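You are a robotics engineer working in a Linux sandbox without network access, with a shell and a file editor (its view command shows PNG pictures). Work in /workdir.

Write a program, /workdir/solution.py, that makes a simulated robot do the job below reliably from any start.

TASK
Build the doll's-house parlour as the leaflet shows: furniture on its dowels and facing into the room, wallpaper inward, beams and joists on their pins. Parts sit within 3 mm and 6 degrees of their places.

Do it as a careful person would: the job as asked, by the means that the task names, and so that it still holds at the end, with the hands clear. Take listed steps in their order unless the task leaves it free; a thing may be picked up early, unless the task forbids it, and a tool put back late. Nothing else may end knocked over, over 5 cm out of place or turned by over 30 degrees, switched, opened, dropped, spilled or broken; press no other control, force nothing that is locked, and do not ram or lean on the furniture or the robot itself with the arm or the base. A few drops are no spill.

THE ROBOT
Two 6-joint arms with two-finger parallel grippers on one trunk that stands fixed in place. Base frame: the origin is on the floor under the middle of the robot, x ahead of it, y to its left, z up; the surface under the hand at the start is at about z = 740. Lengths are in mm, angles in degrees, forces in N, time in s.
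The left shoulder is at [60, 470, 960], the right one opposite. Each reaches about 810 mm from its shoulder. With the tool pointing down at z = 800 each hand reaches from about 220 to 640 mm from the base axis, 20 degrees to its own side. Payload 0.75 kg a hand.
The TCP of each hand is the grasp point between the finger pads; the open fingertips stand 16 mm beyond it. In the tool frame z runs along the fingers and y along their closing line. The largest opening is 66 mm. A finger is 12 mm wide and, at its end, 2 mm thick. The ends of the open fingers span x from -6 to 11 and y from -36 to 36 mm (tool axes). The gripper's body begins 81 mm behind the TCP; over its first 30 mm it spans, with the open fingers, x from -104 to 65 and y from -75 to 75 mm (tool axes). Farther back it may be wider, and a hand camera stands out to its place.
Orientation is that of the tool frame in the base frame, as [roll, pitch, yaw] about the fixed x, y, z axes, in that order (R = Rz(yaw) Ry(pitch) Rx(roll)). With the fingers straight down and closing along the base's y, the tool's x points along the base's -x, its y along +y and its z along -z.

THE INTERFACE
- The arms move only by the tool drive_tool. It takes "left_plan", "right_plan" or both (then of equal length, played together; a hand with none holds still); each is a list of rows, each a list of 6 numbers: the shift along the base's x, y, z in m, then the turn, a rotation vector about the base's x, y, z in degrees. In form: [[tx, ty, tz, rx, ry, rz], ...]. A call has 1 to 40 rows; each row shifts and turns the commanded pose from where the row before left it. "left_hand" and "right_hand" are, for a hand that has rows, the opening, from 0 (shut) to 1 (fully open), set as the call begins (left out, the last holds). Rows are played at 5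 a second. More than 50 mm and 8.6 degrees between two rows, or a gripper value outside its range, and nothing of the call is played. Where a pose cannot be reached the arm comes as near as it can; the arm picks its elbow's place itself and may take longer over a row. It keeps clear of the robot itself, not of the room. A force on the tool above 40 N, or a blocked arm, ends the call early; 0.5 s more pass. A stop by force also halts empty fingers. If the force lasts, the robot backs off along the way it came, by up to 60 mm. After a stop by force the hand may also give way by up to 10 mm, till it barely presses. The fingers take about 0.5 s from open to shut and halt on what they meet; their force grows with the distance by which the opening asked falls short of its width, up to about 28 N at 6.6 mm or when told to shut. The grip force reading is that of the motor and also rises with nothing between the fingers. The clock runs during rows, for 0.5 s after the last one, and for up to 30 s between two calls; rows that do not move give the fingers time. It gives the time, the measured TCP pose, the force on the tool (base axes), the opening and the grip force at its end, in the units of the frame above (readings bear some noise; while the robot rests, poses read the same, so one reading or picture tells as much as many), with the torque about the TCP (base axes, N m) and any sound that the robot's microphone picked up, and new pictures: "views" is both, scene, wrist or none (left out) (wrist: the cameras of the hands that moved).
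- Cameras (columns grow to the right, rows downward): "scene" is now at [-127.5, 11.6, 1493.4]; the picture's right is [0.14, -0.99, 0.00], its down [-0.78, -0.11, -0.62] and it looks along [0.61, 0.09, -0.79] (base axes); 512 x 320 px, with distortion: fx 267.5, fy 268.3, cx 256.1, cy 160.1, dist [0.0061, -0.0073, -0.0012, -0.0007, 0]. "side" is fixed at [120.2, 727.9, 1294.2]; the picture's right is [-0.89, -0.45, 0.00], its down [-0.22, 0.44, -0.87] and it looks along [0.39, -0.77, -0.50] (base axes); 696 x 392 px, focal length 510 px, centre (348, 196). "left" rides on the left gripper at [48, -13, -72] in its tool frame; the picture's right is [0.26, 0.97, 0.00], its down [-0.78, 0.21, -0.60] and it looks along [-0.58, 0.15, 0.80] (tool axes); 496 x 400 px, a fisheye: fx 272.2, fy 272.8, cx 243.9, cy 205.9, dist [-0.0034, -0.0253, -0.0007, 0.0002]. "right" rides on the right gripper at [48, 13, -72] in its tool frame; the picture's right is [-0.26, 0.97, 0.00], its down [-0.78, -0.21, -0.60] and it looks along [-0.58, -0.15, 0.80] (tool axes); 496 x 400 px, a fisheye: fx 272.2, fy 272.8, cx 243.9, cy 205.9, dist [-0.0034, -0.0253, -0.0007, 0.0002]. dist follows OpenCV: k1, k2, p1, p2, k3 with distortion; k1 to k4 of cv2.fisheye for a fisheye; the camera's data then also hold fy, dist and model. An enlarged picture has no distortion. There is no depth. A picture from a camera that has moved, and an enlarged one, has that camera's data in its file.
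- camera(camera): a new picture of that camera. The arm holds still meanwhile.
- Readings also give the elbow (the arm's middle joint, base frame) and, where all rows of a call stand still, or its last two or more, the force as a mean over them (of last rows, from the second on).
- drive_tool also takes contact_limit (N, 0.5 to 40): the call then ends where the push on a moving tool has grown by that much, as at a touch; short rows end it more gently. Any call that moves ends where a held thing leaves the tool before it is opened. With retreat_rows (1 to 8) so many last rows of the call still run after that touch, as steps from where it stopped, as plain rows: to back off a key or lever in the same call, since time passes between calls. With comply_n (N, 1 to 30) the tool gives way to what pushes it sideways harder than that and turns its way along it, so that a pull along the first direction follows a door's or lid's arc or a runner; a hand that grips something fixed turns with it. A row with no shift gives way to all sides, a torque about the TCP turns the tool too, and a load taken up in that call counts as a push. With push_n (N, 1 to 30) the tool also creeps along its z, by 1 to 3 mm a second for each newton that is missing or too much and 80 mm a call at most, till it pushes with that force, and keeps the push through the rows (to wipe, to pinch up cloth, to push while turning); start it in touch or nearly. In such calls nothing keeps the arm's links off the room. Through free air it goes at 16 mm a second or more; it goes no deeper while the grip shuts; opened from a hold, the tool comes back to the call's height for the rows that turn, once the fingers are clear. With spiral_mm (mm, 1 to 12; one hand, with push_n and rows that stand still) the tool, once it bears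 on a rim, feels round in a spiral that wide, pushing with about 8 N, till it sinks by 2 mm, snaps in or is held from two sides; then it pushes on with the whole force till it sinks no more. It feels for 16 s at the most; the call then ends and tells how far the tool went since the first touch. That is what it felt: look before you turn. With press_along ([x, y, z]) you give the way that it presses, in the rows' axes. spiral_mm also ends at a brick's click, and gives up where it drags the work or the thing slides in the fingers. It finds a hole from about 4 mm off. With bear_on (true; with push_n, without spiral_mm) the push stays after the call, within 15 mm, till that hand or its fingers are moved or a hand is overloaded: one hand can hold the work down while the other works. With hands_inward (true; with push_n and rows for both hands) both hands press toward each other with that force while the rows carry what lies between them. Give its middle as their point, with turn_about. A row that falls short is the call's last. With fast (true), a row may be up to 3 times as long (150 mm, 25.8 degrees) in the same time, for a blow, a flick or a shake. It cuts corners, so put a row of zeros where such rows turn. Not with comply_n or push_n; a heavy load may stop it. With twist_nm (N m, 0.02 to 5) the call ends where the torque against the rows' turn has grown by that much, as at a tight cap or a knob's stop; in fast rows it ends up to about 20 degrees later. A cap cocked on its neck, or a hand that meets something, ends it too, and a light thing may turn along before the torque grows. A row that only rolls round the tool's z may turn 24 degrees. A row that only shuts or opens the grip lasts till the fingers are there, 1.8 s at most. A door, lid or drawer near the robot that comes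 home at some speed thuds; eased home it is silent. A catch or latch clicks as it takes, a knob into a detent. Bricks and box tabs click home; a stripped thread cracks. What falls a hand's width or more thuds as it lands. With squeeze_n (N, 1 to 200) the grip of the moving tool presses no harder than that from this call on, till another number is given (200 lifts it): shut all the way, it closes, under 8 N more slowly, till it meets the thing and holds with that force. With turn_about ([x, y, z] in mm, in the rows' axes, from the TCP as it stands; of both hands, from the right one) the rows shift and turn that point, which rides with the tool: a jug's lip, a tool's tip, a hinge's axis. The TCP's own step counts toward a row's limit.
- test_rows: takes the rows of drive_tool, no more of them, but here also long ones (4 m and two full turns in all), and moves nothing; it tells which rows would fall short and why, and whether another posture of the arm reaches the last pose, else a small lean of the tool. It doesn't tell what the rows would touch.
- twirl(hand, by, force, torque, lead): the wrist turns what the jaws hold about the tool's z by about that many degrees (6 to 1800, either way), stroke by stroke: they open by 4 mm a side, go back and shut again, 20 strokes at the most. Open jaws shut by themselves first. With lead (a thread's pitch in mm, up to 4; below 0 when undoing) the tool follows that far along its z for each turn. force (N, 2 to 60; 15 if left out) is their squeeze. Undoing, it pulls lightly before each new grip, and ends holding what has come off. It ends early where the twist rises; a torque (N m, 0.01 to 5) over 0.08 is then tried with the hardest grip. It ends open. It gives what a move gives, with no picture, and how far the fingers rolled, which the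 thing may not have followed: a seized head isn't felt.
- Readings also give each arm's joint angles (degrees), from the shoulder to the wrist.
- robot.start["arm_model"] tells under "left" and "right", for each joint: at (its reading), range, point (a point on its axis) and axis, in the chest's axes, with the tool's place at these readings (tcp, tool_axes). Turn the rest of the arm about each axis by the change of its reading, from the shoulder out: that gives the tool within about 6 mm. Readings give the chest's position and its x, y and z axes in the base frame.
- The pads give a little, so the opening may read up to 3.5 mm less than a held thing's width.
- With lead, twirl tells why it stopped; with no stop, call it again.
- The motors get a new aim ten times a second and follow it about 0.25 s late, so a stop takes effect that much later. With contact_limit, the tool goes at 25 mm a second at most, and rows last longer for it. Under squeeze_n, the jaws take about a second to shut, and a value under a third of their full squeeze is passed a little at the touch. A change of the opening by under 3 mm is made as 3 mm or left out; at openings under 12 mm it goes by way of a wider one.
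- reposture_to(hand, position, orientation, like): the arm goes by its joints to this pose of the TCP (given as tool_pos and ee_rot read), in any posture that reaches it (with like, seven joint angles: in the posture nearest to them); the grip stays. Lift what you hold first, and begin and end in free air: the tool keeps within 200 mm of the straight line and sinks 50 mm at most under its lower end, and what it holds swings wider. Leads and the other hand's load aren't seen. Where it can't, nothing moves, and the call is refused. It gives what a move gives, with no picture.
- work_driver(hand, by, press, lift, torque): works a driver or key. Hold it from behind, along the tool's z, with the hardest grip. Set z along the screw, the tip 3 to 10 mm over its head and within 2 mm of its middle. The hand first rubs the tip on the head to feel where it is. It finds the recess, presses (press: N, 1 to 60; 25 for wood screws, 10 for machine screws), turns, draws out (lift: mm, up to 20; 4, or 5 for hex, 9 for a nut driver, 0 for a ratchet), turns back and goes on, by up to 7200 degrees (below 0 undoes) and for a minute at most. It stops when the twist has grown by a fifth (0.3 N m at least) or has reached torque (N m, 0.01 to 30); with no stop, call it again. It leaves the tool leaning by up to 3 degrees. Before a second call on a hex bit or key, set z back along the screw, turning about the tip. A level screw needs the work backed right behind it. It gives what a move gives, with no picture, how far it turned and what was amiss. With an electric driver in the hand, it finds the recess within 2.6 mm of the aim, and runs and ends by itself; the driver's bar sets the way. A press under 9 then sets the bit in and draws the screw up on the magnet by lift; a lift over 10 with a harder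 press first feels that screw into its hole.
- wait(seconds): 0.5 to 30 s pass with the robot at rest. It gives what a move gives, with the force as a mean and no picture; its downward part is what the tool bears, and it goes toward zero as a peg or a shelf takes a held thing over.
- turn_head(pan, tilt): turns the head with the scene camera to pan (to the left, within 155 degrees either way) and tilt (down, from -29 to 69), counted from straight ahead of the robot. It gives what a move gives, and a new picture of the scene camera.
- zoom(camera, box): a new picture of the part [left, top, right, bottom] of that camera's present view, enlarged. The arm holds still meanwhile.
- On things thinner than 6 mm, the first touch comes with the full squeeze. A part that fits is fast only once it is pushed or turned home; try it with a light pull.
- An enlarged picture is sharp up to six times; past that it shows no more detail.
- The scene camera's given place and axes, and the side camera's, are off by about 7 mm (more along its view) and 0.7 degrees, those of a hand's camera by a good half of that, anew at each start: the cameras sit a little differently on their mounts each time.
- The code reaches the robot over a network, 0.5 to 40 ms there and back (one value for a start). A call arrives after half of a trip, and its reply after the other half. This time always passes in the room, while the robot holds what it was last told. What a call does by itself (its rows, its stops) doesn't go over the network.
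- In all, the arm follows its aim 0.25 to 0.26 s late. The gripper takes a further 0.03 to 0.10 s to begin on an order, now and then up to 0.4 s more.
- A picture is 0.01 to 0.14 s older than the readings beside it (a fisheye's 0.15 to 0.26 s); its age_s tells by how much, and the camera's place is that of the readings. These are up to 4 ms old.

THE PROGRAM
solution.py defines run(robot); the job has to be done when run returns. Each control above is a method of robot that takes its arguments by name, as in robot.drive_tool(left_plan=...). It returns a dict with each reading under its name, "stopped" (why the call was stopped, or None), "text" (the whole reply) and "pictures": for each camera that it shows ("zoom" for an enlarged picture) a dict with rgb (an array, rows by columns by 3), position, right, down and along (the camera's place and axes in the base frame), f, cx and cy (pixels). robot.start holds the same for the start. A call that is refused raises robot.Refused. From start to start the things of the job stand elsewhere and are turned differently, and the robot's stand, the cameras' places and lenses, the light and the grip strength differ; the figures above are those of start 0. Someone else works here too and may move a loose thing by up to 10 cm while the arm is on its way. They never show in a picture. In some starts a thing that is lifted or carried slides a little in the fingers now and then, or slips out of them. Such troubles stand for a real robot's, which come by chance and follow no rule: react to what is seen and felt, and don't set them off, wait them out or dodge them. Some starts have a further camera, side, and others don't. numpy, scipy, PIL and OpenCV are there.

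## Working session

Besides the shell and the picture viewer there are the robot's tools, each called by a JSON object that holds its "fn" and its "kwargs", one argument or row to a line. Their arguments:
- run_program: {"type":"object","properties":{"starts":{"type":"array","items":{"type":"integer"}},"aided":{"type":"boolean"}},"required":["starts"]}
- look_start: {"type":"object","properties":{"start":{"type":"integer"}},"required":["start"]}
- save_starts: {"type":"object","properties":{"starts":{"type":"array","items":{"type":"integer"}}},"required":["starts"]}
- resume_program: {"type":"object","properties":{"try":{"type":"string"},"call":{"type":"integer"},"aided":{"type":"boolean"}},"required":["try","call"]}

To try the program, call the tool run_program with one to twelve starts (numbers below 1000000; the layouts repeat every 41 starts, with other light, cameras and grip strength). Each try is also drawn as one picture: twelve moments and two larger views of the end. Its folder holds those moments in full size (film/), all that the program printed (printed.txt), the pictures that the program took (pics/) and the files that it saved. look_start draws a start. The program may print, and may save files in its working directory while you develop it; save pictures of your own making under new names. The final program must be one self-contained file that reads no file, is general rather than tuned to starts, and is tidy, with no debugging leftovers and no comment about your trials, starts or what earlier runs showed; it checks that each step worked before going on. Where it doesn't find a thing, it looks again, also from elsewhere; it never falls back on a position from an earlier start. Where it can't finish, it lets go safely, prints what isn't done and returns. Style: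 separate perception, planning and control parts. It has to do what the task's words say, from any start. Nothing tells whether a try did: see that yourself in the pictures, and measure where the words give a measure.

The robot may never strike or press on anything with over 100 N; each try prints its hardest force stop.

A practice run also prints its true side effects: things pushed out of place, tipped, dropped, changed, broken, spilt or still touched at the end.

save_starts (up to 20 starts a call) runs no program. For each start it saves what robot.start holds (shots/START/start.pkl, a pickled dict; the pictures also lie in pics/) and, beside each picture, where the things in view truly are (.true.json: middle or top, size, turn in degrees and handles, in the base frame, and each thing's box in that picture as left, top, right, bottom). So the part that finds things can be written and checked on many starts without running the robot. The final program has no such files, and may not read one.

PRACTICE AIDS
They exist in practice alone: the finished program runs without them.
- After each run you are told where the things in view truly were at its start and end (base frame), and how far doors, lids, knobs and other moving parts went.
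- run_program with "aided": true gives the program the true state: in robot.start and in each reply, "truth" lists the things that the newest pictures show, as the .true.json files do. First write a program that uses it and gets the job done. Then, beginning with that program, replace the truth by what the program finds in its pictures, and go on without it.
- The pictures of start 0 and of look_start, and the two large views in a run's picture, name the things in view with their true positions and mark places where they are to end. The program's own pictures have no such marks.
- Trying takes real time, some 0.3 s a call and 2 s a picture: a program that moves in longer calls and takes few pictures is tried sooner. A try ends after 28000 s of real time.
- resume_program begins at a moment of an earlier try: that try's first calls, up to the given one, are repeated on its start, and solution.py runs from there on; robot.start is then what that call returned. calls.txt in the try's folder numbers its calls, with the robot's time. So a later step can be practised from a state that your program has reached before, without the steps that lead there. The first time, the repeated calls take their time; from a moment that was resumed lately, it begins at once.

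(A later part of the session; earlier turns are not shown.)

```bash
cd /workdir; cat src/40_hand.py src/42_moves.py
```

```text
# ======================================================================================
# Control: one arm
# ======================================================================================

class Trouble(Exception):
    """A step did not go as planned."""


class Hand:
    """Drives one arm, making up for its joints' sag and friction."""

    SOFTNESS = np.array([1, 1, 1, 2.5, 1.5, 1.5])

    def __init__(self, link, name):
        self.link, self.name, self.side = link, name, SIDES[name]
        self.command = None
        self.slack = np.zeros((6, 2))
        self.slack_doubt = np.tile(np.diag([0.15, 0.07]) ** 2, (6, 1, 1))
        self.read(link.robot.start)

    def read(self, reply):
        """Take the joint angles, refined by the finer reading of the tool's pose."""
        q = np.delete(np.array(reply[self.name + "_joint angles"], float), 2)
        self.read_tool = pose(reply[self.name + "_tool_pos"], Rotation.from_euler(
            "xyz", reply[self.name + "_ee_rot"], degrees=True).as_matrix())
        weight = np.array([12, 12, 12, 20, 20, 20])
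        J = joint_motions(self.side, q, self.read_tool[:3, 3]) * weight[:, None]
        miss = gap(forward(self.side, q), self.read_tool) * weight
        self.q = q + np.linalg.solve(J.T @ J + 20 ** 2 * np.eye(6), J.T @ miss)
        self.opening = float(reply[self.name + "_opening"])
        self.force = np.array(reply[self.name + "_contact_force"], float)

    def _lead(self, q, heading):
        """How far the command has to lie beyond each joint to keep it moving that way (0: to rest)."""
        levers = gravity_levers(self.side, q)
        sag = levers @ (1.0, 0.55, 0.2) + levers[:, 2] * (0, 0, 0, 0.3, 0.1, 0)
        friction = np.array([0.34, 0.05 + 0.57 * abs(sag[1]), 0.33, 0.13, 0.13, 0.28])
        return -sag + heading * (friction + self.slack[:, 1])

    def _pressing(self, q):
        """The change of the command, for each mm of depth, by which a blocked tool presses straight down."""
        levers = joint_motions(self.side, q, forward(self.side, q)[:3, 3])[2]
        return -self.SOFTNESS * levers / (self.SOFTNESS @ levers ** 2)

    def _learn(self, miss, heading, travel):
        """Update the estimates of the command and of the friction by how far a move fell short."""
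        self.slack_doubt[:, 0, 0] += (0.002 * min(travel, 60)) ** 2 + 0.02 ** 2
        self.slack_doubt[:, 1, 1] += (0.0006 * min(travel, 60)) ** 2
        h = np.c_[np.ones(6), heading] * np.abs(heading)[:, None]
        ph = np.einsum("jab,jb->ja", self.slack_doubt, h)
        gain = ph / ((ph * h).sum(1) + 0.08 ** 2)[:, None]
        self.slack_doubt -= gain[:, :, None] * ph[:, None]
        self.slack[:, 1] = np.clip(self.slack[:, 1] + gain[:, 1] * miss, -0.12, 0.3)
        self.command = forward(self.side, backward(self.side, self.command) - gain[:, 0] * miss)

    def _lose_track(self):
        self.command = forward(self.side, self.q + self._lead(self.q, 0))
        self.slack_doubt[:, 0, 0] += 0.5 ** 2

    def _rows_to(self, goal):
        """Rows that take the command to a pose, in the steps of 0.1 mm and 0.01 degrees that the robot takes."""
        step, rows = gap(self.command, goal), []
        for left in range(int(max(np.linalg.norm(step[:3]) / 49, np.linalg.norm(step[3:]) / 8.5)) + 1, 0, -1):
            step = gap(self.command, goal) / left
            shift, angle = step[:3].round(1), step[3:].round(2)
            self.command = pose(self.command[:3, 3] + shift, turn(angle) @ self.command[:3, :3])
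            rows.append([*(shift / 1000).round(4).tolist(), *angle.tolist()])
        return rows

    def swing_to(self, q):
        """Go by the joints, through free air, to a known command."""
        goal = forward(self.side, q + self._lead(q, 0))
        self.link.call("reposture_to", hand=self.name, position=goal[:3, 3].tolist(), like=np.insert(q, 2, 0).tolist(),
                       orientation=Rotation.from_matrix(goal[:3, :3]).as_euler("xyz", degrees=True).tolist())
        self.command = goal

    def follow(self, postures, free=True, press=0.0, settle=2, opening=None, look=False, **options):
        """Play postures (as readings), one a row, bearing down by the depths in press.

        Free says that nothing is expected to touch.
        """
        if self.command is None:
            self._lose_track()
        postures = np.reshape(postures, (-1, 6))
        commands, heading, anchor, start = [], np.zeros(6), self.q.copy(), self.q.copy()
        for index, q in enumerate(postures):
            ahead = postures[min(index + 2, len(postures) - 1)] - anchor
            heading = np.where(np.abs(ahead) > (0.02, 0.04, 0.04, 0.05, 0.05, 0.1), np.sign(ahead), heading)
            heading = np.where(np.abs(q - anchor) > 0.1, np.sign(q - anchor), heading)
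            anchor = np.where(heading * (q - anchor) > 0, q, anchor)
            commands.append(q + self._lead(q, heading))
        if commands:
            commands += [commands[-1]] * settle + [postures[-1] + self._lead(postures[-1], 0)]
        if np.any(press):
            free, depths = False, np.pad(press + np.zeros(len(postures)), (0, settle + 1), "edge")
            commands = commands + np.outer(depths, self._pressing(postures[-1]))
        rows = [row for c in commands for row in self._rows_to(forward(self.side, c))] or [[0.0] * 6] * settle
        if opening is not None:
            options[self.name + "_hand"] = float(np.clip(opening / FULL_OPENING, 0, 1))
        for chunk in np.array_split(np.arange(len(rows)), (len(rows) + 39) // 40):
            views = "wrist" if look and chunk[-1] == len(rows) - 1 else "none"
            reply = self.link.call("drive_tool", views=views, **{self.name + "_plan": [rows[k] for k in chunk]}, **options)
            if reply["stopped"]:
                self._lose_track()
                raise Trouble(f"the {self.name} arm stopped: {reply['stopped']}")
            if "out of reach" in reply["text"]:
                free, miss = False, gap(self.read_tool, forward(self.side, postures[-1] if len(postures) else self.q))
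                self._lose_track()
                if np.linalg.norm(miss) > 8:
                    raise Trouble(f"the {self.name} arm fell short")
        if free and len(postures):
            self._learn((postures[-1] - self.q) * (np.abs(self.q - start) > 0.04), heading, np.linalg.norm(self.q - start))
        return reply


class Link:
    """The robot, and the latest of its readings."""

    def __init__(self, robot):
        self.robot, self.listeners = robot, []

    def call(self, control, **arguments):
        try:
            reply = getattr(self.robot, control)(**arguments)
        except self.robot.Refused as refusal:
            raise Trouble(f"{control} was refused: {refusal}") from None
        if "left_tool_pos" in reply:
            for listener in self.listeners:
                listener(reply)
        return reply


# ======================================================================================
# Control: moves in the kit frame
# ======================================================================================

def rest_pose(side):
    """Where a hand waits, in the base frame: out to its side, pointing down."""
    return pose((330, 480 * side, 1040), np.diag([-1.0, 1, -1]))


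class Mover:
    def __init__(self, world, planner, eyes):
        self.world, self.planner, self.eyes = world, planner, eyes

    def _readings(self, hand, tools):
        return [self.world.reckoning.readings(hand.side, tool) for tool in tools]

    def _route(self, hand, tool, opening=None):
        """Tool poses, one a row, that lead round all obstacles, and their clearances; or None."""
        space = self.planner.space(hand, opening=max(hand.opening, opening or 0))
        goal = space.joints(tool)
        if not space.reaches(goal, -1) or space.clearance(goal)[0] < 0.5:
            return None
        found = space.route(space.joints(self.world.tool(hand)), goal)
        if found is None:
            return None
        way, clear = found
        rows = np.r_[0, np.cumsum(np.maximum(space.strides(way) / pace_for(clear[1:]), np.abs(np.diff(way, axis=0)).max(1) / 9))]
        marks = np.linspace(0, rows[-1], int(rows[-1]) + 2)[1:]
        return space.tools(np.array([np.interp(marks, rows, joint) for joint in way.T]).T), np.interp(marks, rows, clear)

    def travel(self, hand, tool, opening=None, look=False, check=None):
        """Take a hand to a pose. The other hand makes way if it has to.

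        Before narrows, and before the end if there is a check to make of the view, it stops to look.
        """
        route, other = self._route(hand, tool, opening), self.world.other(hand)
        if route is None and not self.world.load(other) and not self.resting(other):
            self.rest(other)
            route = self._route(hand, tool, opening)
        if route is None:
            raise Trouble(f"no clear way for the {hand.name} hand")
        way, clear = route
        roomy = np.flatnonzero((clear > 17) & (np.linalg.norm(way[:, :3, 3] - tool[:3, 3], axis=1) > (45 if check else 0)))
        if len(roomy) > 3 and (check or clear[roomy[-1]:].min() < 12) and hand in self.eyes.mounts:
            view = self.eyes.from_hand(hand, hand.follow(self._readings(hand, way[:roomy[-1] + 1]), opening=opening, look=True))
            way = way[roomy[-1] + 1:]
            if check:
                check(view)
        return hand.follow(self._readings(hand, way), opening=opening, look=look)

    def resting(self, hand):
        return np.linalg.norm(gap(hand.read_tool, rest_pose(hand.side))) < 30

    def rest(self, hand):
        if not self.resting(hand):
            route = self._route(hand, inverse(self.world.reckoning.kit) @ rest_pose(hand.side))
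            if route is None:
                raise Trouble(f"no clear way back for the {hand.name} hand")
            hand.follow(self._readings(hand, route[0]))

    def glide(self, hand, *tools, step=5, press=0.0, **options):
        """Go straight from pose to pose, by step mm a row, and then bear down by press mm."""
        way = [self.world.tool(hand)]
        for tool in tools:
            start, count = way[-1], int(np.linalg.norm(gap(way[-1], tool) * (1, 1, 1, 2, 2, 2)) / step) + 1
            way += [blend(start, tool, (k + 1) / count) for k in range(count)]
        depths = np.arange(press, 0, -2.5)[::-1]
        return hand.follow(self._readings(hand, way[1:] + way[-1:] * len(depths)),
                           press=np.pad(depths, (len(way) - 1, 0)), **options)

    def carry(self, part, *poses, **options):
        """Glide so that a held part goes through some poses."""
        return self.glide(part.holder, *[at @ inverse(part.grip) for at in poses], **options)

    def circle(self, part, at, radii):
        """Lead a held part twice round a pose, in a level spiral between two radii, and bear down meanwhile."""
        offsets = [radius * turn(45 * k * Z)[0] for k, radius in enumerate(np.linspace(*radii, 16))] + [0 * Z]
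        tool = at @ inverse(part.grip)
        part.holder.follow(self._readings(part.holder, [shifted(tool, offset) for offset in offsets]), press=5)

    @staticmethod
    def open_to(hand, opening, look=False, **options):
        return hand.follow([], opening=opening, settle=4, look=look, **options)

    @staticmethod
    def relax(hand):
        """Take the spring out of an arm that bears on something."""
        hand.follow([hand.q], free=False, settle=0)
```

```bash
cd /workdir; cat src/44_job.py src/46_build.py
```

```text
# ======================================================================================
# Control: handling one part
# ======================================================================================

class Handler:
    """Picks a part up, passes it from hand to hand and sets it, checking each stage by sight."""

    def __init__(self, world, planner, eyes, finder, mover):
        self.world, self.planner, self.eyes, self.finder, self.mover = world, planner, eyes, finder, mover

    def _lose(self, part):
        self.world.forget(part)
        return Trouble(f"the {part.name} is not where it was")

    def _head_view(self, part):
        return self.eyes.from_head(apply(part.pose, part.shape.points))

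    def _in_fingers(self, hand, slide, pivot, firm=1.3):
        """Covariance of a part's pose between the pads, which it may have slid along."""
        tool = self.world.tool(hand)
        axes = np.kron(np.eye(2), tool[:3, :3])
        return repivot(axes @ spread_of((slide, 0.5 * firm, slide), (firm, 1.5 * slide, firm)) @ axes.T, apply(tool, PAD), pivot)

    def holds(self, part):
        return part.holder.opening > max(part.hold.width - 6, 0.8)

    def watch(self, part, slide, reply=None, helped=False, extra=()):
        """Measure how a part lies in the fingers, maybe with the help of the other hand's camera. Returns the views."""
        hand = part.holder
        views = [self.eyes.from_hand(hand, reply), self._head_view(part), *extra]
        if helped:
            views.append(self.eyes.from_hand(self.world.other(hand)))
        tool = self.world.tool(hand)
        rivals = [motion(np.r_[back * tool[:3, 2] - drop * Z, angle * tool[:3, 1]], apply(tool, PAD)) @ part.pose
                  for angle in (0, -8, 8, -17, 17, -28, 28) for back, drop in ((0, 0), (6, 0), (0, 5), (0, 10))][1:]
        score = self.finder.locate(part, views, self._in_fingers(hand, slide, part.middle), rivals if slide > 1 else [])
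        if not self.holds(part) or score < -0.5:
            raise Trouble(f"the {part.name} does not show in the {hand.name} hand")
        return views

    def _check_approach(self, part, view):
        """Make sure that a part and its neighbours are still where they were, before the fingers go among them."""
        near = [p for p in self.world.loose() if np.linalg.norm(p.middle - part.middle) < 130 + p.shape.radius]
        gone = self.finder.gone(near, [view, self.eyes.from_head(np.vstack([apply(p.pose, p.shape.points) for p in near]))])
        for moved_part in gone:
            self.world.forget(moved_part)
        if gone:
            raise Trouble(f"the {gone[0].name} has been moved")

    def _close_on(self, part, hold):
        """Bring the open fingers round a part, by sight, and shut them."""
        hand, mover, grasp, planned = hold.hand, self.mover, hold.grasp @ skewing(hold.skew), part.pose
        reply = mover.travel(hand, part.pose @ grasp @ pose(-STAND_OFF * Z), hold.opening, look=True,
                             check=None if part.holder else lambda view: self._check_approach(part, view))
        views = [self.eyes.from_hand(hand, reply)]
        if part.holder:
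            doubt = spread_of(2.5, 2.5)
            self.watch(part, 2, extra=views)
        else:
            doubt = part.doubt
            if self.finder.locate(part, views + [self._head_view(part)], doubt, flips=True) < 0.3:
                raise self._lose(part)
        if np.linalg.norm(gap(planned @ grasp, part.pose @ grasp) * (1, 1, 1, 0.7, 0.7, 0.7)) > 11:
            raise Trouble(f"the {part.name} lies otherwise than was thought")
        for back, share in ((14, 0.3), (0, 0.15), (0, 0.15), (0, 0.15)):
            goal = part.pose @ grasp @ pose(-back * Z)
            if (np.abs((inverse(goal) @ self.world.tool(hand))[:3, 3]) < (1.8, 1.3, 1.8)).all():
                break
            self.eyes.measure(part, [self.eyes.from_hand(hand, mover.glide(hand, goal, look=True))], doubt * share)
        if np.linalg.norm(gap(part.pose @ grasp, self.world.tool(hand))[:3]) < 5:
            mover.open_to(hand, 0)
            mover.open_to(hand, 0)
            if max(hold.width - 5, 0.8) < hand.opening < hold.width + 4.5 + 0.3 * abs(hold.skew):
                return
        self.planner.failures[hand].append(part.pose @ hold.grasp)
        mover.open_to(hand, hold.opening)
        mover.glide(hand, self.world.tool(hand) @ pose(-STAND_OFF * Z))
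        raise Trouble(f"the fingers missed the {part.name}")

    def _take(self, part, hold):
        """Shut the fingers on a part, and reckon that the pads square and centre it."""
        self._close_on(part, hold)
        grip = inverse(self.world.tool(hold.hand)) @ part.pose
        square = motion(np.r_[0, 0, 0, np.degrees(np.cross(grip[:3, :3] @ hold.grasp[:3, 1], Y))], PAD) @ grip
        part.holder, part.hold, part.grip = hold.hand, hold, shifted(square, -apply(square, apply(hold.grasp, PAD))[1] * Y)
        self.world.refresh()

    def pick(self, part, hold):
        self._take(part, hold)
        tool = self.world.tool(hold.hand)
        reply = self.mover.glide(hold.hand, shifted(tool, 14 * Z), shifted(tool, LIFT * Z) @ pose(-4 * Z), step=4, free=False, look=True)
        self.watch(part, 2, reply)

    def pass_over(self, part, hold, meeting):
        giver, opening, mover = part.holder, part.hold.opening - 4, self.mover
        mover.travel(giver, meeting @ inverse(part.grip))
        self._take(part, hold)
        mover.open_to(giver, opening)
        mover.glide(giver, self.world.tool(giver) @ pose(-45 * Z), step=7)
        self.watch(part, 1.5, helped=True)

    def _hover(self, part, place):
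        """Bring a held part over its place, and see how it lies in the fingers. Returns its Landing and the views."""
        for _ in range(3):
            landing = self.planner.landing(part, place)
            if landing is None:
                break
            hover = landing.at(place.entry + HOVER + 8)
            views = self.watch(part, 2.5, self.mover.travel(part.holder, hover @ inverse(part.grip), look=True))
            if difference(part.name, part.pose, hover) < 5:
                return landing, views
        raise Trouble(f"the {part.name} has shifted in the fingers")

    def _let_go(self, part, rest):
        """Open the fingers and draw them back. Returns what the hand then sees."""
        hand = part.holder
        self.mover.relax(hand)
        self.mover.open_to(hand, max(part.hold.width, hand.opening) + 7)
        part.holder, part.pose, tool = None, rest, self.world.tool(hand)
        return self.eyes.from_hand(hand, self.mover.glide(
            hand, shifted(tool, Z) @ pose(-14 * Z), shifted(tool, 4 * Z) @ pose(-36 * Z), look=True))

    def put_down(self, part, place):
        landing, _ = self._hover(part, place)
        self.mover.carry(part, landing.seat, step=4, press=3)
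        if self.finder.locate(part, [self._let_go(part, landing.seat), self._head_view(part)], STANDING) < 0.3:
            raise self._lose(part)

    def lay_aside(self, part):
        """Lower a held part, turned as it is, onto a free spot of the mat."""
        rest = self.planner.free_spot(part)
        if rest is not None:
            self.mover.travel(part.holder, shifted(rest, 15 * Z) @ inverse(part.grip))
            self.mover.carry(part, rest, step=4, press=2)
            self._let_go(part, rest)

    def _post_watcher(self, part, place, landing, views):
        """Send the free hand to where its camera best shows a held part's foot over its place."""
        watcher = self.world.other(part.holder)
        tools = [landing.at(height) @ inverse(part.grip) @ pose(-back * Z)
                 for height, back in ((landing.early, 0), (landing.early, 30), (place.entry, 0))]
        vantages = self.planner.vantages(watcher, apply(landing.at(place.entry + 12), (0, 0, part.shape.low[2])), tools)
        if vantages:
            self.mover.travel(watcher, self.eyes.best_vantage(watcher, vantages, part, views), FULL_OPENING)

    def _engage(self, part, landing):
        """Centre a part just over what takes it, and feel it in. Returns whether it has sunk."""
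        mover, entry = self.mover, landing.entry

        def sunk():
            return landing.height_of(part) < entry - min(entry / 2, 4)

        self.watch(part, 0.8, mover.carry(part, landing.at(entry + HOVER), look=True), helped=True)
        for _ in range(3):
            hover = landing.at(entry + HOVER - 1)
            if np.linalg.norm(gap(hover, part.pose)[:2]) < 0.8:
                break
            mover.carry(part, hover)
        mover.carry(part, landing.at(entry - 2), step=3, press=5.5)
        for radii in ((0.8, 3), (3, 5.5)):
            if not sunk():
                mover.circle(part, landing.at(entry - 2), radii)
        return sunk()

    def _lower(self, part, landing):
        """Lower an engaged part by stages, and wriggle it where it sticks. Returns whether it is seen to be down."""
        mover, stalls = self.mover, 0
        while stalls < 3:
            aim = max(landing.height_of(part) - 18, landing.early)
            reply = mover.carry(part, landing.at(aim), free=False, press=0 if aim else 3 + 3 * stalls, look=aim == landing.early)
            if aim == landing.early:
                self.watch(part, 1, reply, helped=True)
            if landing.height_of(part) > aim + (6 if aim else 2):
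                stalls += 1
                mover.circle(part, landing.at(landing.height_of(part) - 2), (0.8, 3))
            elif aim == landing.early:
                goal = landing.at(landing.height_of(part))
                for _ in range(2):
                    if np.linalg.norm(gap(goal, part.pose)[:2]) > 1.5:
                        mover.carry(part, goal, free=False)
                return difference(part.name, goal, part.pose) < 6
        return False

    def fit(self, part, place):
        landing, views = self._hover(part, place)
        self._post_watcher(part, place, landing, views)
        self.watch(part, 2, helped=True)
        for _ in range(6):
            if self._engage(part, landing) and self._lower(part, landing):
                break
            self.mover.carry(part, shifted(part.pose, (landing.seat[2, 3] + place.entry + HOVER - part.pose[2, 3]) * Z), free=False)
        else:
            raise Trouble(f"the {part.name} does not go in")
        watcher = self.world.other(part.holder)
        views = [self._let_go(part, landing.seat), self.eyes.from_hand(watcher), self._head_view(part)]
        hung = [shifted(landing.seat, rise * Z) for rise in np.arange(6, landing.early + 7, 6)]
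        if self.finder.locate(part, views, spread_of((1, 1, 2), 1.5), hung, flips=True) < 0.2:
            raise self._lose(part)
        if not place.takes(part):
            raise Trouble(f"the {part.name} does not sit right")

    def bring(self, part, place, plan):
        for _ in range(9):
            if not part.holder:
                self.pick(part, plan.holds[0])
            elif len(plan.holds) > 1:
                self.pass_over(part, plan.holds[1], plan.meetings[0])
            elif plan.place is not place:
                self.put_down(part, plan.place)
            else:
                return self.fit(part, place)
            plan = self.planner.plan(part, place)
            if plan is None:
                break
        raise Trouble(f"no way to bring the {part.name} to its place")


# ======================================================================================
# Control: the job as a whole
# ======================================================================================

def looking(side, x, y, z, heading, tilt):
    """A tool pose in the kit frame, given as for the left hand, that points down and somewhat inward."""
    return pose((x, y * side, z), turn(-heading * side * Z) @ turn(-tilt * Y) @ np.diag([-1.0, 1, -1]))


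class Builder:
    """Follows the leaflet step by step, and recovers from what goes wrong."""

    ATTEMPTS = 7
    LOOKOUTS = [(-75, 75, 230, 30, 25), (-130, 250, 230, 0, 15), (-130, 450, 200, 0, 15), (-30, 300, 250, 0, 35),
                (-170, 60, 200, 60, 5), (20, 150, 260, 60, 35)]

    def __init__(self, world, eyes):
        self.world, self.eyes = world, eyes
        self.planner, self.finder = Planner(world), Finder(world, eyes)
        self.mover = Mover(world, self.planner, eyes)
        self.handler = Handler(world, self.planner, eyes, self.finder, self.mover)

    def _warm_up(self, hand):
        """Let a hand see its own fingers and the floor from two sides, to learn its errors."""
        replies = [self.mover.travel(hand, looking(hand.side, -75, 75, 200, 30, 25), FULL_OPENING, look=True)]
        replies += [self.mover.open_to(hand, opening, look=True) for opening in (40, 18)]
        self.eyes.calibrate(hand, replies)
        self.eyes.from_hand(hand, replies[-1])
        self.eyes.from_hand(hand, self.mover.travel(hand, looking(hand.side, -100, 130, 210, 70, 35), 50, look=True))
        self.mover.rest(hand)

    def prepare(self):
        self.finder.check_slots()
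        self.finder.find_missing(self.finder.overview())
        for hand in self.world.hands:
            self._warm_up(hand)
        if self.finder.missing():
            self._seek_by_hand()

    def _seek_by_hand(self):
        for hand in self.world.hands:
            for lookout in self.LOOKOUTS:
                if self.finder.missing() and not self.world.load(hand):
                    with contextlib.suppress(Trouble):
                        reply = self.mover.travel(hand, looking(hand.side, *lookout), FULL_OPENING, look=True)
                        self.finder.find_missing([self.eyes.from_hand(hand, reply)])
            if not self.world.load(hand):
                self.mover.rest(hand)

    def _seek(self):
        """Look for the parts that are missing: with the head, the arms out of its way, and then with the hands."""
        for hand in self.world.hands:
            if not self.world.load(hand):
                self.mover.rest(hand)
        self.finder.find_missing(self.finder.overview())
        if self.finder.missing():
            self._seek_by_hand()

    def _take_stock(self, parts):
        """Forget those of some parts that the head sees gone. Returns whether there were any."""
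        gone = []
        for band in (-1, 0, 1):
            group = [part for part in parts if np.clip(round(part.middle[1] / 280), -1, 1) == band]
            if group:
                gone += self.finder.gone(group, [self.eyes.from_head(np.vstack([apply(p.pose, p.shape.points) for p in group]))])
        for part in gone:
            self.world.forget(part)
        return bool(gone)

    def _recover(self):
        """After a trouble: see what the hands still hold, free them, and find what has gone astray."""
        for hand in self.world.hands:
            load = self.world.load(hand)
            if load and not self.handler.holds(load):
                self.world.forget(load)
                load = None
            if not load and not self.mover.resting(hand):
                self.mover.open_to(hand, min(hand.opening + 10, FULL_OPENING))
                self.mover.rest(hand)
        self._take_stock([part for part in self.world.parts if not part.holder])
        if self.finder.missing():
            self._seek()

    def _choose(self, place, step):
        """The best (part, plan) for a place, with an eye to a twin place that is still to be filled."""
        parts = ([part for part in self.world.parts if part.holder and part.name == place.kind]
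                 or [part for part in self.world.loose() if part.name == place.kind])
        twins = [other for other in step if other is not place and other.kind == place.kind and not other.part]
        options = []
        for part in parts:
            plan = self.planner.plan(part, place)
            if plan:
                onward = self.planner.plan(parts[part is parts[0]], twins[0]) if len(parts) == 2 == len(twins) + 1 else plan
                options.append((plan.cost + (onward.cost if onward else 40), part, plan))
        if not options:
            raise Trouble(f"no way to bring a {place.kind} to its place" if parts else f"no {place.kind} was found")
        return min(options, key=lambda option: option[0])[1:]

    def _fill(self, place, step):
        trouble = None
        for _ in range(self.ATTEMPTS):
            try:
                if trouble:
                    self._recover()
                elif self._take_stock(self.world.loose()):
                    self._seek()
                part, plan = self._choose(place, step)
                return self.handler.bring(part, place, plan)
            except Trouble as error:
                trouble = error
                print(f"Trying again: {trouble}")
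        raise trouble

    def build(self, steps):
        for _ in range(2 * sum(map(len, steps))):
            open_places = [(place, step) for step in steps for place in step if not place.part]
            if not open_places:
                return
            self._fill(*open_places[0])

    def withdraw(self):
        """Set down whatever is still held, and take the hands clear."""
        for hand in self.world.hands:
            with contextlib.suppress(Trouble):
                if self.world.load(hand):
                    self.handler.lay_aside(self.world.load(hand))
            with contextlib.suppress(Trouble):
                self.mover.rest(hand)


def set_up(robot):
    """Move the arms out of the head's view, and find the kit."""
    link = Link(robot)
    hands = [Hand(link, name) for name in SIDES]
    link.listeners += [hand.read for hand in hands]
    for hand in hands:
        hand.swing_to(backward(hand.side, rest_pose(hand.side)))
    for pan, tilt in ((0, 46), (0, 54), (-20, 46), (20, 46), (0, 36)):
        view = View(link.call("turn_head", pan=pan, tilt=tilt)["pictures"]["scene"])
        kit = find_kit(view)
        if kit is not None:
            world = World(kit, hands)
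            link.listeners.append(world.refresh)
            return Builder(world, Eyes(link, world, view))
    raise Trouble("the kit was not found")


def run(robot):
    steps, builder = leaflet_steps(), None
    try:
        builder = set_up(robot)
        builder.prepare()
        builder.build(steps)
    except Trouble as trouble:
        print(f"Stopped: {trouble}")
    if builder:
        builder.withdraw()
    undone = [place.kind for step in steps for place in step if not place.part]
    print("Not in place: " + ", ".join(undone) if undone else "The parlour is built.")
```

```bash
cd /workdir; cat dev/rec.py dev/rl.py dev/g1.py dev/lib.py dev/lg.sh dev/spy.py dev/x6.py dev/state.py build.sh dev/res.sh dev/ed.py
```

```text
# ---------------- records for offline tuning (with the truth, when aided) ----------------
os.makedirs('rec',exist_ok=True);_S['truth']={};_S['rec']=0;_S['learn']=[]
def _kind(t): return next((v for n,v in KINDS.items() if n in t['name']),None)
def _tr(r,st,s,control,**k):
    for t in r.get('truth') or []:
        if 'O' not in _S: break
        _S['truth'].setdefault(_S['calls'],[]).append(t)
    if 'O' not in _S and r.get('truth'):
        if os.path.exists('/workdir/dev/origin.txt') and _S['calls']>12: _S['O']=np.loadtxt('/workdir/dev/origin.txt')
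        c=[t for t in r['truth'] if 'clock' in t['name']]
        if c and _S['calls']<12: _S['O']=np.array([round((c[0]['centre'][0]+92)/10)*10,round((c[0]['centre'][1]+352)/10)*10,750.]);log('ORIGIN',_S['O'])
_wrap(Link,'call',_tr)
def true_of(part):
    for c in range(_S['calls'],_S['calls']-3,-1):
        ts=[t for t in _S['truth'].get(c,[]) if _kind(t)==part.name]
        if ts:
            t=min(ts,key=lambda t:np.linalg.norm(t['centre']-_S['O']-part.middle))
            if np.linalg.norm(t['centre']-_S['O']-part.middle)<45 or c==_S['calls']-2: return dict(centre=t['centre']-_S['O'],yaw=t['yaw'],tilt=t['tilt'],age=_S['calls']-c)
def tdesc(part):
    t=true_of(part)
    return '' if t is None else 'ERR %s tilt %.0f/%d yaw %.0f/%d'%((part.middle-t['centre']).round(1),lean_of(part.pose),t['tilt'],yaw_of(part.pose),t['yaw'])
_MASKS={id(s):('f',k) for k,s in FINGER_MASKS.items()}|{id(s):('p',k) for k,s in PALM_MASKS.items()}|{id(s):('l',k) for k,s in LINK_MASKS.items()}
def _vd(v): return {**v.__dict__,'rgb':v.rgb.astype(np.uint8),'masks':[(_MASKS[id(m.shape)],m.pose) for m in v.masks]}
def _snap(part,views):
    d=pack(_S['B'],_S['steps']);d['head']={**d['head'],'rgb':None};d['lenses']=[l and {**l,'rgb':None} for l in d['lenses']]
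    return pickle.dumps(dict(state=d,index=_S['B'].world.parts.index(part),views=[_vd(v) for v in views],call=_S['calls']))
def _save(st,part,**k):
    _S['rec']+=1;d=pickle.loads(st);d.update(k,after=part.pose,truth=true_of(part));pickle.dump(d,open('rec/%03d.pkl'%_S['rec'],'wb'));return _S['rec']
def _loc(r,st,s,p,views,doubt,rivals=(),flips=False):
    log('   rec%d'%_save(st,p,what='locate',doubt=doubt,rivals=rivals,flips=flips,score=r),p.name,'held' if p.holder else 'free','%.2f'%r,tdesc(p))
_wrap(Finder,'locate',_loc,lambda s,p,views,*a,**k:_snap(p,views))
_wrap(Finder,'score',lambda r,st,s,p,v,*a:r<0.2 and log('   rec%d'%_save(_snap(p,[v]),p,what='score',score=r),p.name,'%.2f'%r,tdesc(p)))
def _ln(s,miss,heading,travel):
    _S['learn'].append((s.side,s.q.copy(),miss.copy(),heading.copy(),travel,s.slack[:,1].copy(),_S['calls']));pickle.dump(_S['learn'],open('learn.pkl','wb'))
_wrap(Hand,'_learn',None,_ln)
from lib import *
def rec(run,start,n):
    d=pickle.load(open('/workdir/runs/%03d_start%d/rec/%03d.pkl'%(run,start,n),'rb'));steps=leaflet_steps()
    B=unpack(d['state'],None,steps);views=[]
    for v in d['views']:
        o=View.__new__(View);o.__dict__.update(v);o.rgb=np.float32(v['rgb'])
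        o.masks=[Body('m',{'f':FINGER_MASKS,'p':PALM_MASKS,'l':LINK_MASKS}[a][k],T) for (a,k),T in v['masks']];views.append(o)
    return d,B,B.world.parts[d['index']],views
def tile(B,part,v,size=330,truth=None,g=0.55,marks=True):
    px=v.project(apply(part.pose,part.shape.points));px=np.clip(px,0,v.size);c=(px.min(0)+px.max(0))/2;h=max(np.ptp(px,axis=0).max()/2*1.25+10,40);k=size/(2*h)
    M=np.array([[k,0,size/2-k*c[0]],[0,k,size/2-k*c[1]]])
    im=cv2.warpAffine((255*(v.rgb[...,::-1].clip(0,255)/255)**g).astype(np.uint8),M,(size,size),flags=cv2.INTER_CUBIC)
    o=B.eyes._outline(v,part)
    if len(o) and marks:
        o.search(4);pl,su=o.match(np.zeros(len(o)),0.8)
        for q,s in zip(o.pixels,su): cv2.circle(im,tuple(np.rint((M@np.r_[q,1])*4).astype(int)),3,(0,255,0) if s>0.5 else (0,0,255),-1,cv2.LINE_AA,2)
    return im
if __name__=='__main__':
    run,start=int(sys.argv[1]),int(sys.argv[2]);ims=[];labs=[]
    for n in map(int,sys.argv[3:]):
        d,B,p,views=rec(run,start,n);p.pose=d['after']
        for k in range(3):
            ims.append(tile(B,p,views[k]) if k<len(views) else np.zeros((330,330,3),np.uint8));labs.append('%d %s'%(n,(p.middle-d['truth']['centre']).round() if d['truth'] else '') if k==0 else '')
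    mont(ims,'/workdir/v/a.png',6 if len(ims)>6 else 3,1,labs)
import re,sys,numpy as np
for s in sys.argv[2:]:
    print('==',s)
    L=open(f'/workdir/runs/{sys.argv[1]}_start{s}/log.txt').read().split('\n');out=[]
    for l in L:
        m=re.search(r'rec(\d+) (.*) (held|free) (\S+) ERR \[(.*)\] tilt (\d+)/(\d+) yaw (\S+)/(\S+)',l)
        if m:
            e=np.array(m[5].split(),float);dt=abs(int(m[6])-int(m[7]))
            if np.abs(e).max()>2.6 or dt>3: out.append('%s:%s%s %s %s dt%d'%(m[1],m[2],'' if m[3]=='held' else '(f)',m[4],e.round().astype(int).tolist(),dt))
    print(len([l for l in L if ' rec' in l and ('held' in l or 'free' in l)]),'|',' | '.join(out))
import sys,glob,pickle,time,os,json
sys.path.insert(0,'/workdir/dev')
for _f in sorted(glob.glob('/workdir/src/*.py')): exec(compile(open(_f).read(),_f,'exec'))
from mont import mont
from truth import things
np.set_printoptions(precision=2,suppress=True,linewidth=170)
def origin(s):
    w=[t for t in things(s) if 'post' in t['name']]
    return pose((w[0]['centre'][0]+145,w[0]['centre'][1]-194,750))
def start(s): return pickle.load(open(f'/workdir/shots/{s}/start.pkl','rb'))
def draw(view,outs,scale=2):
    im=cv2.resize(view.rgb[...,::-1].clip(0,255).astype(np.uint8),None,fx=scale,fy=scale,interpolation=cv2.INTER_CUBIC)
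    for o in outs:
        if not len(o): continue
        o.search(4);pl,su=o.match(np.zeros(len(o)),0.8)
        for q,s in zip(o.pixels,su):
            cv2.circle(im,tuple(np.rint(((q+.5)*scale-.5)*4).astype(int)),3,(0,255,0) if s>0.5 else (0,0,255),-1,cv2.LINE_AA,2)
    return im
gam=lambda im:(255*(im/255.)**0.6).astype(np.uint8)
KINDS={'fireplace':'fireplace','dresser':'dresser','clock':'clock','armchair':'armchair','table':'table','post':'post','long wall':'long wall','door':'door wall','window':'window wall','beam':'beam','joist':'joist'}
def pointing(az,tilt,roll=0): return turn(az*Z)@turn(-tilt*Y)@np.diag([-1.,1,-1])@turn(roll*Z)
class FakeHand:
    def __init__(s,n):
        s.name,s.side,s.opening=n,SIDES[n],66;s.q=backward(s.side,pose((330,480*s.side,1040),pointing(0,0)))
def fake_world(s):
    K=origin(s);w=World(K,[FakeHand(n) for n in SIDES])
    for t in things(s):
        k=next(v for n,v in KINDS.items() if n in t['name']);R=turn(t['yaw']*Z)
        w.parts.append(Part(k,pose(np.array(t['centre'])-K[:3,3]-R@SHAPES[k].middle,R),spread_of(2,2)))
    return w
def gdesc(h,P=np.eye(4)):
    T=P@h.grasp;z=T[:3,2];return '%s w%.0f at%s tilt%.0f az%.0f'%(h.hand.name[0],h.width,apply(h.grasp,PAD).round().astype(int),np.degrees(np.arccos(-z[2])),np.degrees(np.arctan2(z[1],z[0])))
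exec(open('/workdir/dev/state.py').read())
def load(run,call=None):
    run=glob.glob('/workdir/runs/%03d_*'%run)[0];call=call or max(int(f[:-4]) for f in os.listdir(run+'/st'));steps=leaflet_steps()
    return unpack(pickle.load(open('%s/st/%d.pkl'%(run,call),'rb')),None,steps),steps
#!/bin/sh
# lg.sh RUN START
cd /workdir; cat runs/$1_start$2/log.txt | cut -c1-190 | grep -v "^  File\|^    ~\|^    r=f" | sed 's/np.float64//g; s/  */ /g; s/\[ /[/g; s/ \]/]/g'

# ---------------- development aids ----------------
import pickle,time,os,traceback
np.set_printoptions(precision=2,suppress=True,linewidth=190)
OVERLAYS=os.path.exists('/workdir/dev/overlays')
_log=open('log.txt','w');_S={'n':0,'t':0,'calls':0};os.makedirs('ov',exist_ok=True)
def log(*a): print(*a,file=_log,flush=True)
KINDS={'fireplace':'fireplace','dresser':'dresser','clock':'clock','armchair':'armchair','table':'table','post':'post','long wall':'long wall','door':'door wall','window':'window wall','beam':'beam','joist':'joist'}
def _draw(view,outs):
    im=(255*(view.rgb[...,::-1].clip(0,255)/255)**.6).astype(np.uint8);im=cv2.resize(im,None,fx=1.5,fy=1.5,interpolation=cv2.INTER_CUBIC)
    for o in outs:
        if not len(o): continue
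        o.search(4);pl,su=o.match(np.zeros(len(o)),0.8)
        for q,s in zip(o.pixels,su): cv2.circle(im,tuple(np.rint(((q+.5)*1.5-.5)*4).astype(int)),3,(0,255,0) if s>0.5 else (0,0,255),-1,cv2.LINE_AA,2)
    return im
def _safe(f,*a,**k):
    try: return f(*a,**k)
    except Exception: log('SPYERR',traceback.format_exc()[-300:])
def _wrap(cls,name,after=None,before=None):
    f=getattr(cls,name)
    def g(*a,**k):
        st=_safe(before,*a,**k) if before else None
        r=f(*a,**k)
        if after: _safe(after,r,st,*a,**k)
        return r
    setattr(cls,name,g)
def _call(r,st,s,control,**k):
    _S['t']=r.get('time',_S['t']);_S['calls']+=1;_S['last']=r
    x=[l for l in r['text'].split('\n') if not any(l.startswith(p) for p in('time','left_','right_','left joints','right joints','chest','head pan'))]
    if control=='drive_tool' and any('pic' not in l for l in x): log('   TEXT',[l for l in x if 'pic' not in l])
_wrap(Link,'call',_call)
def _fh(r,st,s,h,*a,**k):
    d=gap(st,s.world.tool(h));sd=np.sqrt(np.diag(r.doubt))
    if np.abs(d[:3]).max()>1.2 or sd[:3].max()>.45: log('    look',h.name[0],d,'sd',sd)
_wrap(Eyes,'from_hand',_fh,lambda s,h,*a,**k:s.world.tool(h))
def _ms(f,st,s,part,views,doubt=None):
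    _S['n']+=1;n=_S['n']
    log('   measure#%d'%n,part.name,'d',gap(st,part.pose),f and ('sh %.2f'%f.share,np.round(f.counts).astype(int).tolist()),f and np.sqrt(np.diag(f.covariance)),'at',part.pose[:3,3],'lean %.1f yaw %.1f'%(lean_of(part.pose),yaw_of(part.pose)))
    if not OVERLAYS: return
    ims=[_draw(v,[s._outline(v,part)]) for v in views];H=max(i.shape[0] for i in ims)
    cv2.imwrite('ov/%03d.jpg'%n,np.hstack([np.pad(i,((0,H-i.shape[0]),(0,0),(0,0))) for i in ims]),[1,88])
_wrap(Eyes,'measure',_ms,lambda s,part,*a,**k:part.pose)
_wrap(Mover,'travel',lambda r,st,s,h,T,*a,**k:log('  travel',h.name[0],'err',gap(T,s.world.tool(h)),'q',h.q.round(),'t %.0f c%d'%(_S['t'],_S['calls'])))
_wrap(Mover,'glide',lambda r,st,s,h,*T,**k:log('  glide',h.name[0],'by',gap(st,T[-1])[:3].round(1),'err',gap(T[-1],s.world.tool(h)),'F',h.force,'op',h.opening),lambda s,h,*a,**k:s.world.tool(h))
_wrap(Handler,'_close_on',lambda r,st,s,p,h:log(' closed',h.hand.name,round(h.width,1),h.hand.opening,'c%d'%_S['calls']))
def gdesc(h,P=np.eye(4)):
    T=P@h.grasp;z=T[:3,2];return '%s w%.0f at%s tilt%.0f az%.0f'%(h.hand.name[0],h.width,apply(h.grasp,PAD).round().astype(int),np.degrees(np.arccos(-z[2])),np.degrees(np.arctan2(z[1],z[0])))+(' skew%d'%h.skew if h.skew else '')
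_wrap(Planner,'plan',lambda r,st,s,p,pl:log(' plan',p.name,r and '%.1f %s %s'%(r.cost,[gdesc(h,p.pose if k==0 else pl.pose) for k,h in enumerate(r.holds)],'' if r.place is pl else 'PARK %s'%r.place.pose[:3,3]),'%.1fs'%(time.time()-st)),lambda *a:time.time())
_wrap(Handler,'fit',lambda r,st,s,p,pl:log(' FITTED',p.name,(p.pose[:3,3]-pl.pose[:3,3]),'lean %.1f'%lean_of(p.pose),'t %.0f c%d'%(_S['t'],_S['calls'])),lambda s,p,pl:(dump(),log(' fit',p.name,pl.pose[:3,3],'c%d'%_S['calls'])))
_wrap(Handler,'_engage',lambda r,st,s,p,L:log(' ENGAGE',p.name,r,gap(L.seat,p.pose),'e%d s%d l%d'%(L.early,L.skew,L.lean),'c%d'%_S['calls']))
_wrap(Handler,'_lower',lambda r,st,s,p,L:log(' LOWER',p.name,r,gap(L.seat,p.pose),'c%d'%_S['calls']))
_wrap(Mover,'circle',lambda r,st,s,p,at,rad:log('  CIRCLE',rad,'from',st,'to',gap(at,p.pose)[:3]),lambda s,p,at,rad:gap(at,p.pose)[:3])
_wrap(Finder,'locate',lambda r,st,s,p,views,*a,**k:log('  locate',p.name,'held' if p.holder else 'free','%.2f'%r,len(views),'d',gap(st,p.pose)),lambda s,p,*a,**k:p.pose)
_wrap(Finder,'score',lambda r,st,s,p,v,*a:r<0.15 and log('  score',p.name,p.middle.round(),'wrist' if v.fisheye else 'head','%.2f'%r))
_wrap(Finder,'search',lambda r,st,s,k,v:log(' SEARCH',k,r and (r.middle.round(1),'lean %.0f yaw %.0f'%(lean_of(r.pose),yaw_of(r.pose))),'c%d'%_S['calls']))
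_wrap(Builder,'_fill',None,lambda s,pl,step:(dump(),log('PART',pl.kind,'c%d'%_S['calls'],'cpu %.0f wall %.0f'%(time.process_time(),time.time()-_T0))))
_wrap(Builder,'_recover',None,lambda s:(dump(),log('RECOVER','c%d'%_S['calls'])))
_T0=time.time();_print=print
def print(*a,**k):
    _print(*a,**k)
    if 'file' not in k: _print('PRINT',*a,file=_log,flush=True)
def truth_parts(truth):
    w=min((t for t in truth if 'post' in t['name']),key=lambda t:t['centre'][1]);O=np.array([w['centre'][0]+145,w['centre'][1]-194,750.]);out=[]
    for t in truth:
        k=next(v for n,v in KINDS.items() if n in t['name']);R=turn(t['yaw']*Z)
        out.append(Part(k,pose(np.array(t['centre'])-O-R@SHAPES[k].middle,R),STANDING+spread_of(0,(0,2*('wall' in k),0))))
    return out

def dump():
    os.makedirs('st',exist_ok=True);pickle.dump(pack(_S['B'],_S['steps']),open('st/%d.pkl'%_S['calls'],'wb'))
def resumed(link,steps):
    if 'arm_model' in link.robot.start and link.robot.start.get('time',1)==0: return None
    run_,call=open('/workdir/dev/resume.txt').read().split();_S['calls']=int(call)
    return unpack(pickle.load(open('/workdir/runs/%s/st/%s.pkl'%(run_,call),'rb')),link,steps)
_ot=Mover.open_to
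def _ot2(hand,opening,*a,**k):
    r=_ot(hand,opening,*a,**k);log('  open',hand.name[0],round(opening,1),'->',hand.opening,'grip',r[hand.name+'_gripper_force'],'F',hand.force);return r
Mover.open_to=staticmethod(_ot2)
def _w(r,st,s,p,slide,*a,**k):
    d=gap(pose(apply(st,apply(inverse(st),PAD)),st[:3,:3]),pose(apply(p.grip,apply(inverse(st),PAD)),p.grip[:3,:3]))
    if np.linalg.norm(d[:3])>2.5 or np.linalg.norm(d[3:])>4: log('  SLIDE',p.name,'tool axes',d,'down',s.world.tool(p.holder)[2,:3]*-1,'c%d'%_S['calls'])
_wrap(Handler,'watch',_w,lambda s,p,*a,**k:p.grip)

def run(robot):
    steps=_S['steps']=leaflet_steps();B=None
    try:
        B=_S['B']=resumed(Link(robot),steps)
        if B is None: B=_S['B']=set_up(robot);B.prepare()
        B.build(steps)
    except Trouble as t: print('Stopped:',t)
    except Exception: log(traceback.format_exc());print('CRASH',traceback.format_exc()[-150:])
    if B: dump();B.withdraw()
    print([p.kind for s in steps for p in s if not p.part],'c%d cpu %.0f wall %.0f'%(_S['calls'],time.process_time(),time.time()-_T0))

# ---------------- dump and restore of the program's state ----------------
def pack(B,steps):
    w=B.world;places=[p for s in steps for p in s];vd=lambda v:{k:x for k,x in v.__dict__.items() if k not in('masks',)}
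    return dict(reck=w.reckoning.__dict__,hands=[{k:x for k,x in h.__dict__.items() if k!='link'} for h in w.hands],
      parts=[{**{k:x for k,x in p.__dict__.items() if k not in('shape','holder','place','hold')},'hold':p.hold and {**p.hold.__dict__,'hand':None},'holder':p.holder and p.holder.name,'place':places.index(p.place) if p.place else None} for p in w.parts],
      head=vd(B.eyes.head_view),mounts=[B.eyes.mounts.get(h) for h in w.hands],lenses=[vd(B.eyes.lenses[h]) if h in B.eyes.lenses else None for h in w.hands])
def unpack(d,link,steps):
    def mk(cls,x): o=cls.__new__(cls);o.__dict__.update(x);return o
    hands=[mk(Hand,{**h,'link':link}) for h in d['hands']];w=World(d['reck']['first_kit'],hands);w.reckoning.__dict__.update(d['reck'])
    places=[p for s in steps for p in s]
    for x in d['parts']:
        p=Part(x['name'],x['pose'],x['doubt']);p.__dict__.update(x);p.holder=next((h for h in hands if h.name==x['holder']),None)
        p.hold=x['hold'] and mk(Hold,{**x['hold'],'hand':p.holder})
        p.place=None if x['place'] is None else places[x['place']]
        if p.place: p.place.part=p
        w.parts.append(p)
    e=Eyes(link,w,mk(View,{**d['head'],'masks':[]}))
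    for h,m,l in zip(hands,d['mounts'],d['lenses']):
        if l: e.mounts[h],e.lenses[h]=m,mk(View,{**l,'masks':[]})
    if link: link.listeners+=[h.read for h in hands]+[w.refresh]
    return Builder(w,e)
#!/bin/sh
# build.sh [dev files]: concatenate the sources (and dev add-ons) into solution.py
cd /workdir; cat src/*.py "$@" > solution.py
#!/bin/sh
# res.sh RUN START CALL
cd /workdir; echo "$1_start$2 $3" > dev/resume.txt; ./build.sh dev/spy.py dev/state.py dev/x6.py
import re
def sub(f,a,b,n=1):
    f='/workdir/'+f;s=open(f).read(); assert a in s,(f,a); assert n==0 or s.count(a)==1,(f,a,s.count(a)); open(f,'w').write(s.replace(a,b))
def between(f,a,b,new):
    """replace from the start of a up to (not including) b"""
    f='/workdir/'+f;s=open(f).read();i=s.index(a);j=s.index(b,i+1) if b else len(s);open(f,'w').write(s[:i]+new+s[j:])
```

```bash
cd /workdir; python3 dev/g1.py 027 52 55 66 49 | head -120
```

```text
== 52
150 | 9:fireplace 1.63 [5, -1, -1] dt0 | 10:fireplace 1.41 [8, -2, -3] dt1 | 11:fireplace 1.86 [5, 0, -2] dt8 | 12:fireplace 1.20 [3, -2, -6] dt9 | 13:fireplace 1.89 [4, -1, -2] dt8 | 14:fireplace 1.87 [4, 0, -2] dt8 | 15:fireplace 1.87 [4, 0, -2] dt7 | 16:fireplace 1.51 [4, 0, -2] dt8 | 17:fireplace 1.37 [4, -1, -6] dt8 | 18:fireplace 1.89 [4, 0, -2] dt6 | 19:fireplace 1.78 [4, -1, -2] dt7 | 20:fireplace 1.64 [4, -1, -2] dt7 | 21:fireplace 1.46 [4, -1, -3] dt9 | 22:fireplace 1.53 [4, -1, -2] dt7 | 23:fireplace 1.62 [4, -1, -2] dt8 | 29:fireplace 1.56 [0, -1, -1] dt4 | 30:fireplace 1.44 [0, 0, 3] dt3 | 70:table 0.82 [0, -2, -3] dt1 | 90:post 0.58 [5, 1, 1] dt3 | 91:post 0.61 [5, 0, 0] dt0 | 92:post 0.60 [5, 0, 0] dt1 | 97:post 0.55 [5, 1, 0] dt0 | 98:post 0.69 [4, 1, 1] dt4 | 99:post 0.65 [3, 0, 2] dt4 | 100:post 0.63 [4, 1, 0] dt2
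== 55
100 | 88:post 0.66 [7, 0, 2] dt6 | 89:post 0.93 [7, -1, 0] dt5 | 102:post 0.93 [0, -2, -10] dt2 | 103:post 0.44 [8, -2, -9] dt1 | 104:post 0.66 [8, -2, -10] dt2 | 105:post 0.79 [4, -1, -22] dt3 | 106:post 0.84 [9, -3, -20] dt1 | 107:post -1.00 [8, -2, -21] dt1 | 112:post 0.40 [9, -3, -21] dt2 | 113:post -1.00 [9, -2, -21] dt1 | 119:post 0.40 [10, -3, -21] dt0 | 120:post 0.72 [10, -3, -20] dt0 | 121:post -1.00 [9, -3, -20] dt0 | 127:post 0.42 [10, -4, -19] dt0 | 128:post 0.79 [9, -2, -19] dt2 | 129:post 0.81 [11, -4, -18] dt0 | 130:post 0.60 [10, -3, -18] dt0 | 131:post(f) 0.83 [10, -4, -2] dt1 | 136:post(f) -1.00 [10, -4, -2] dt1 | 140:post 0.35 [-1, 0, -5] dt1
== 66
60 | 18:dresser 0.61 [2, 1, 0] dt13 | 20:dresser 0.59 [8, 0, 1] dt12 | 25:dresser 0.38 [8, 0, -1] dt13 | 44:table 0.87 [1, 0, 3] dt0 | 64:post(f) 0.85 [10, 2, 1] dt0 | 67:post(f) 0.95 [7, 1, 1] dt3 | 68:post 0.76 [28, -4, 9] dt26 | 70:post 0.67 [16, 2, 4] dt18 | 76:post 0.56 [3, 0, 0] dt1 | 89:post 0.60 [4, 0, -1] dt0 | 90:post 0.64 [26, 3, 5] dt27
== 49
153 | 61:post 0.80 [1, -1, 1] dt4 | 62:post 1.34 [1, -1, -3] dt1 | 117:door wall 1.74 [3, -1, -2] dt1 | 118:door wall(f) 2.37 [3, -2, -3] dt1 | 120:door wall(f) 1.11 [4, -2, -3] dt3 | 156:joist 0.75 [0, -2, -3] dt0 | 159:joist 0.77 [0, -1, -1] dt4 | 161:joist 0.83 [0, -1, -3] dt3
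```

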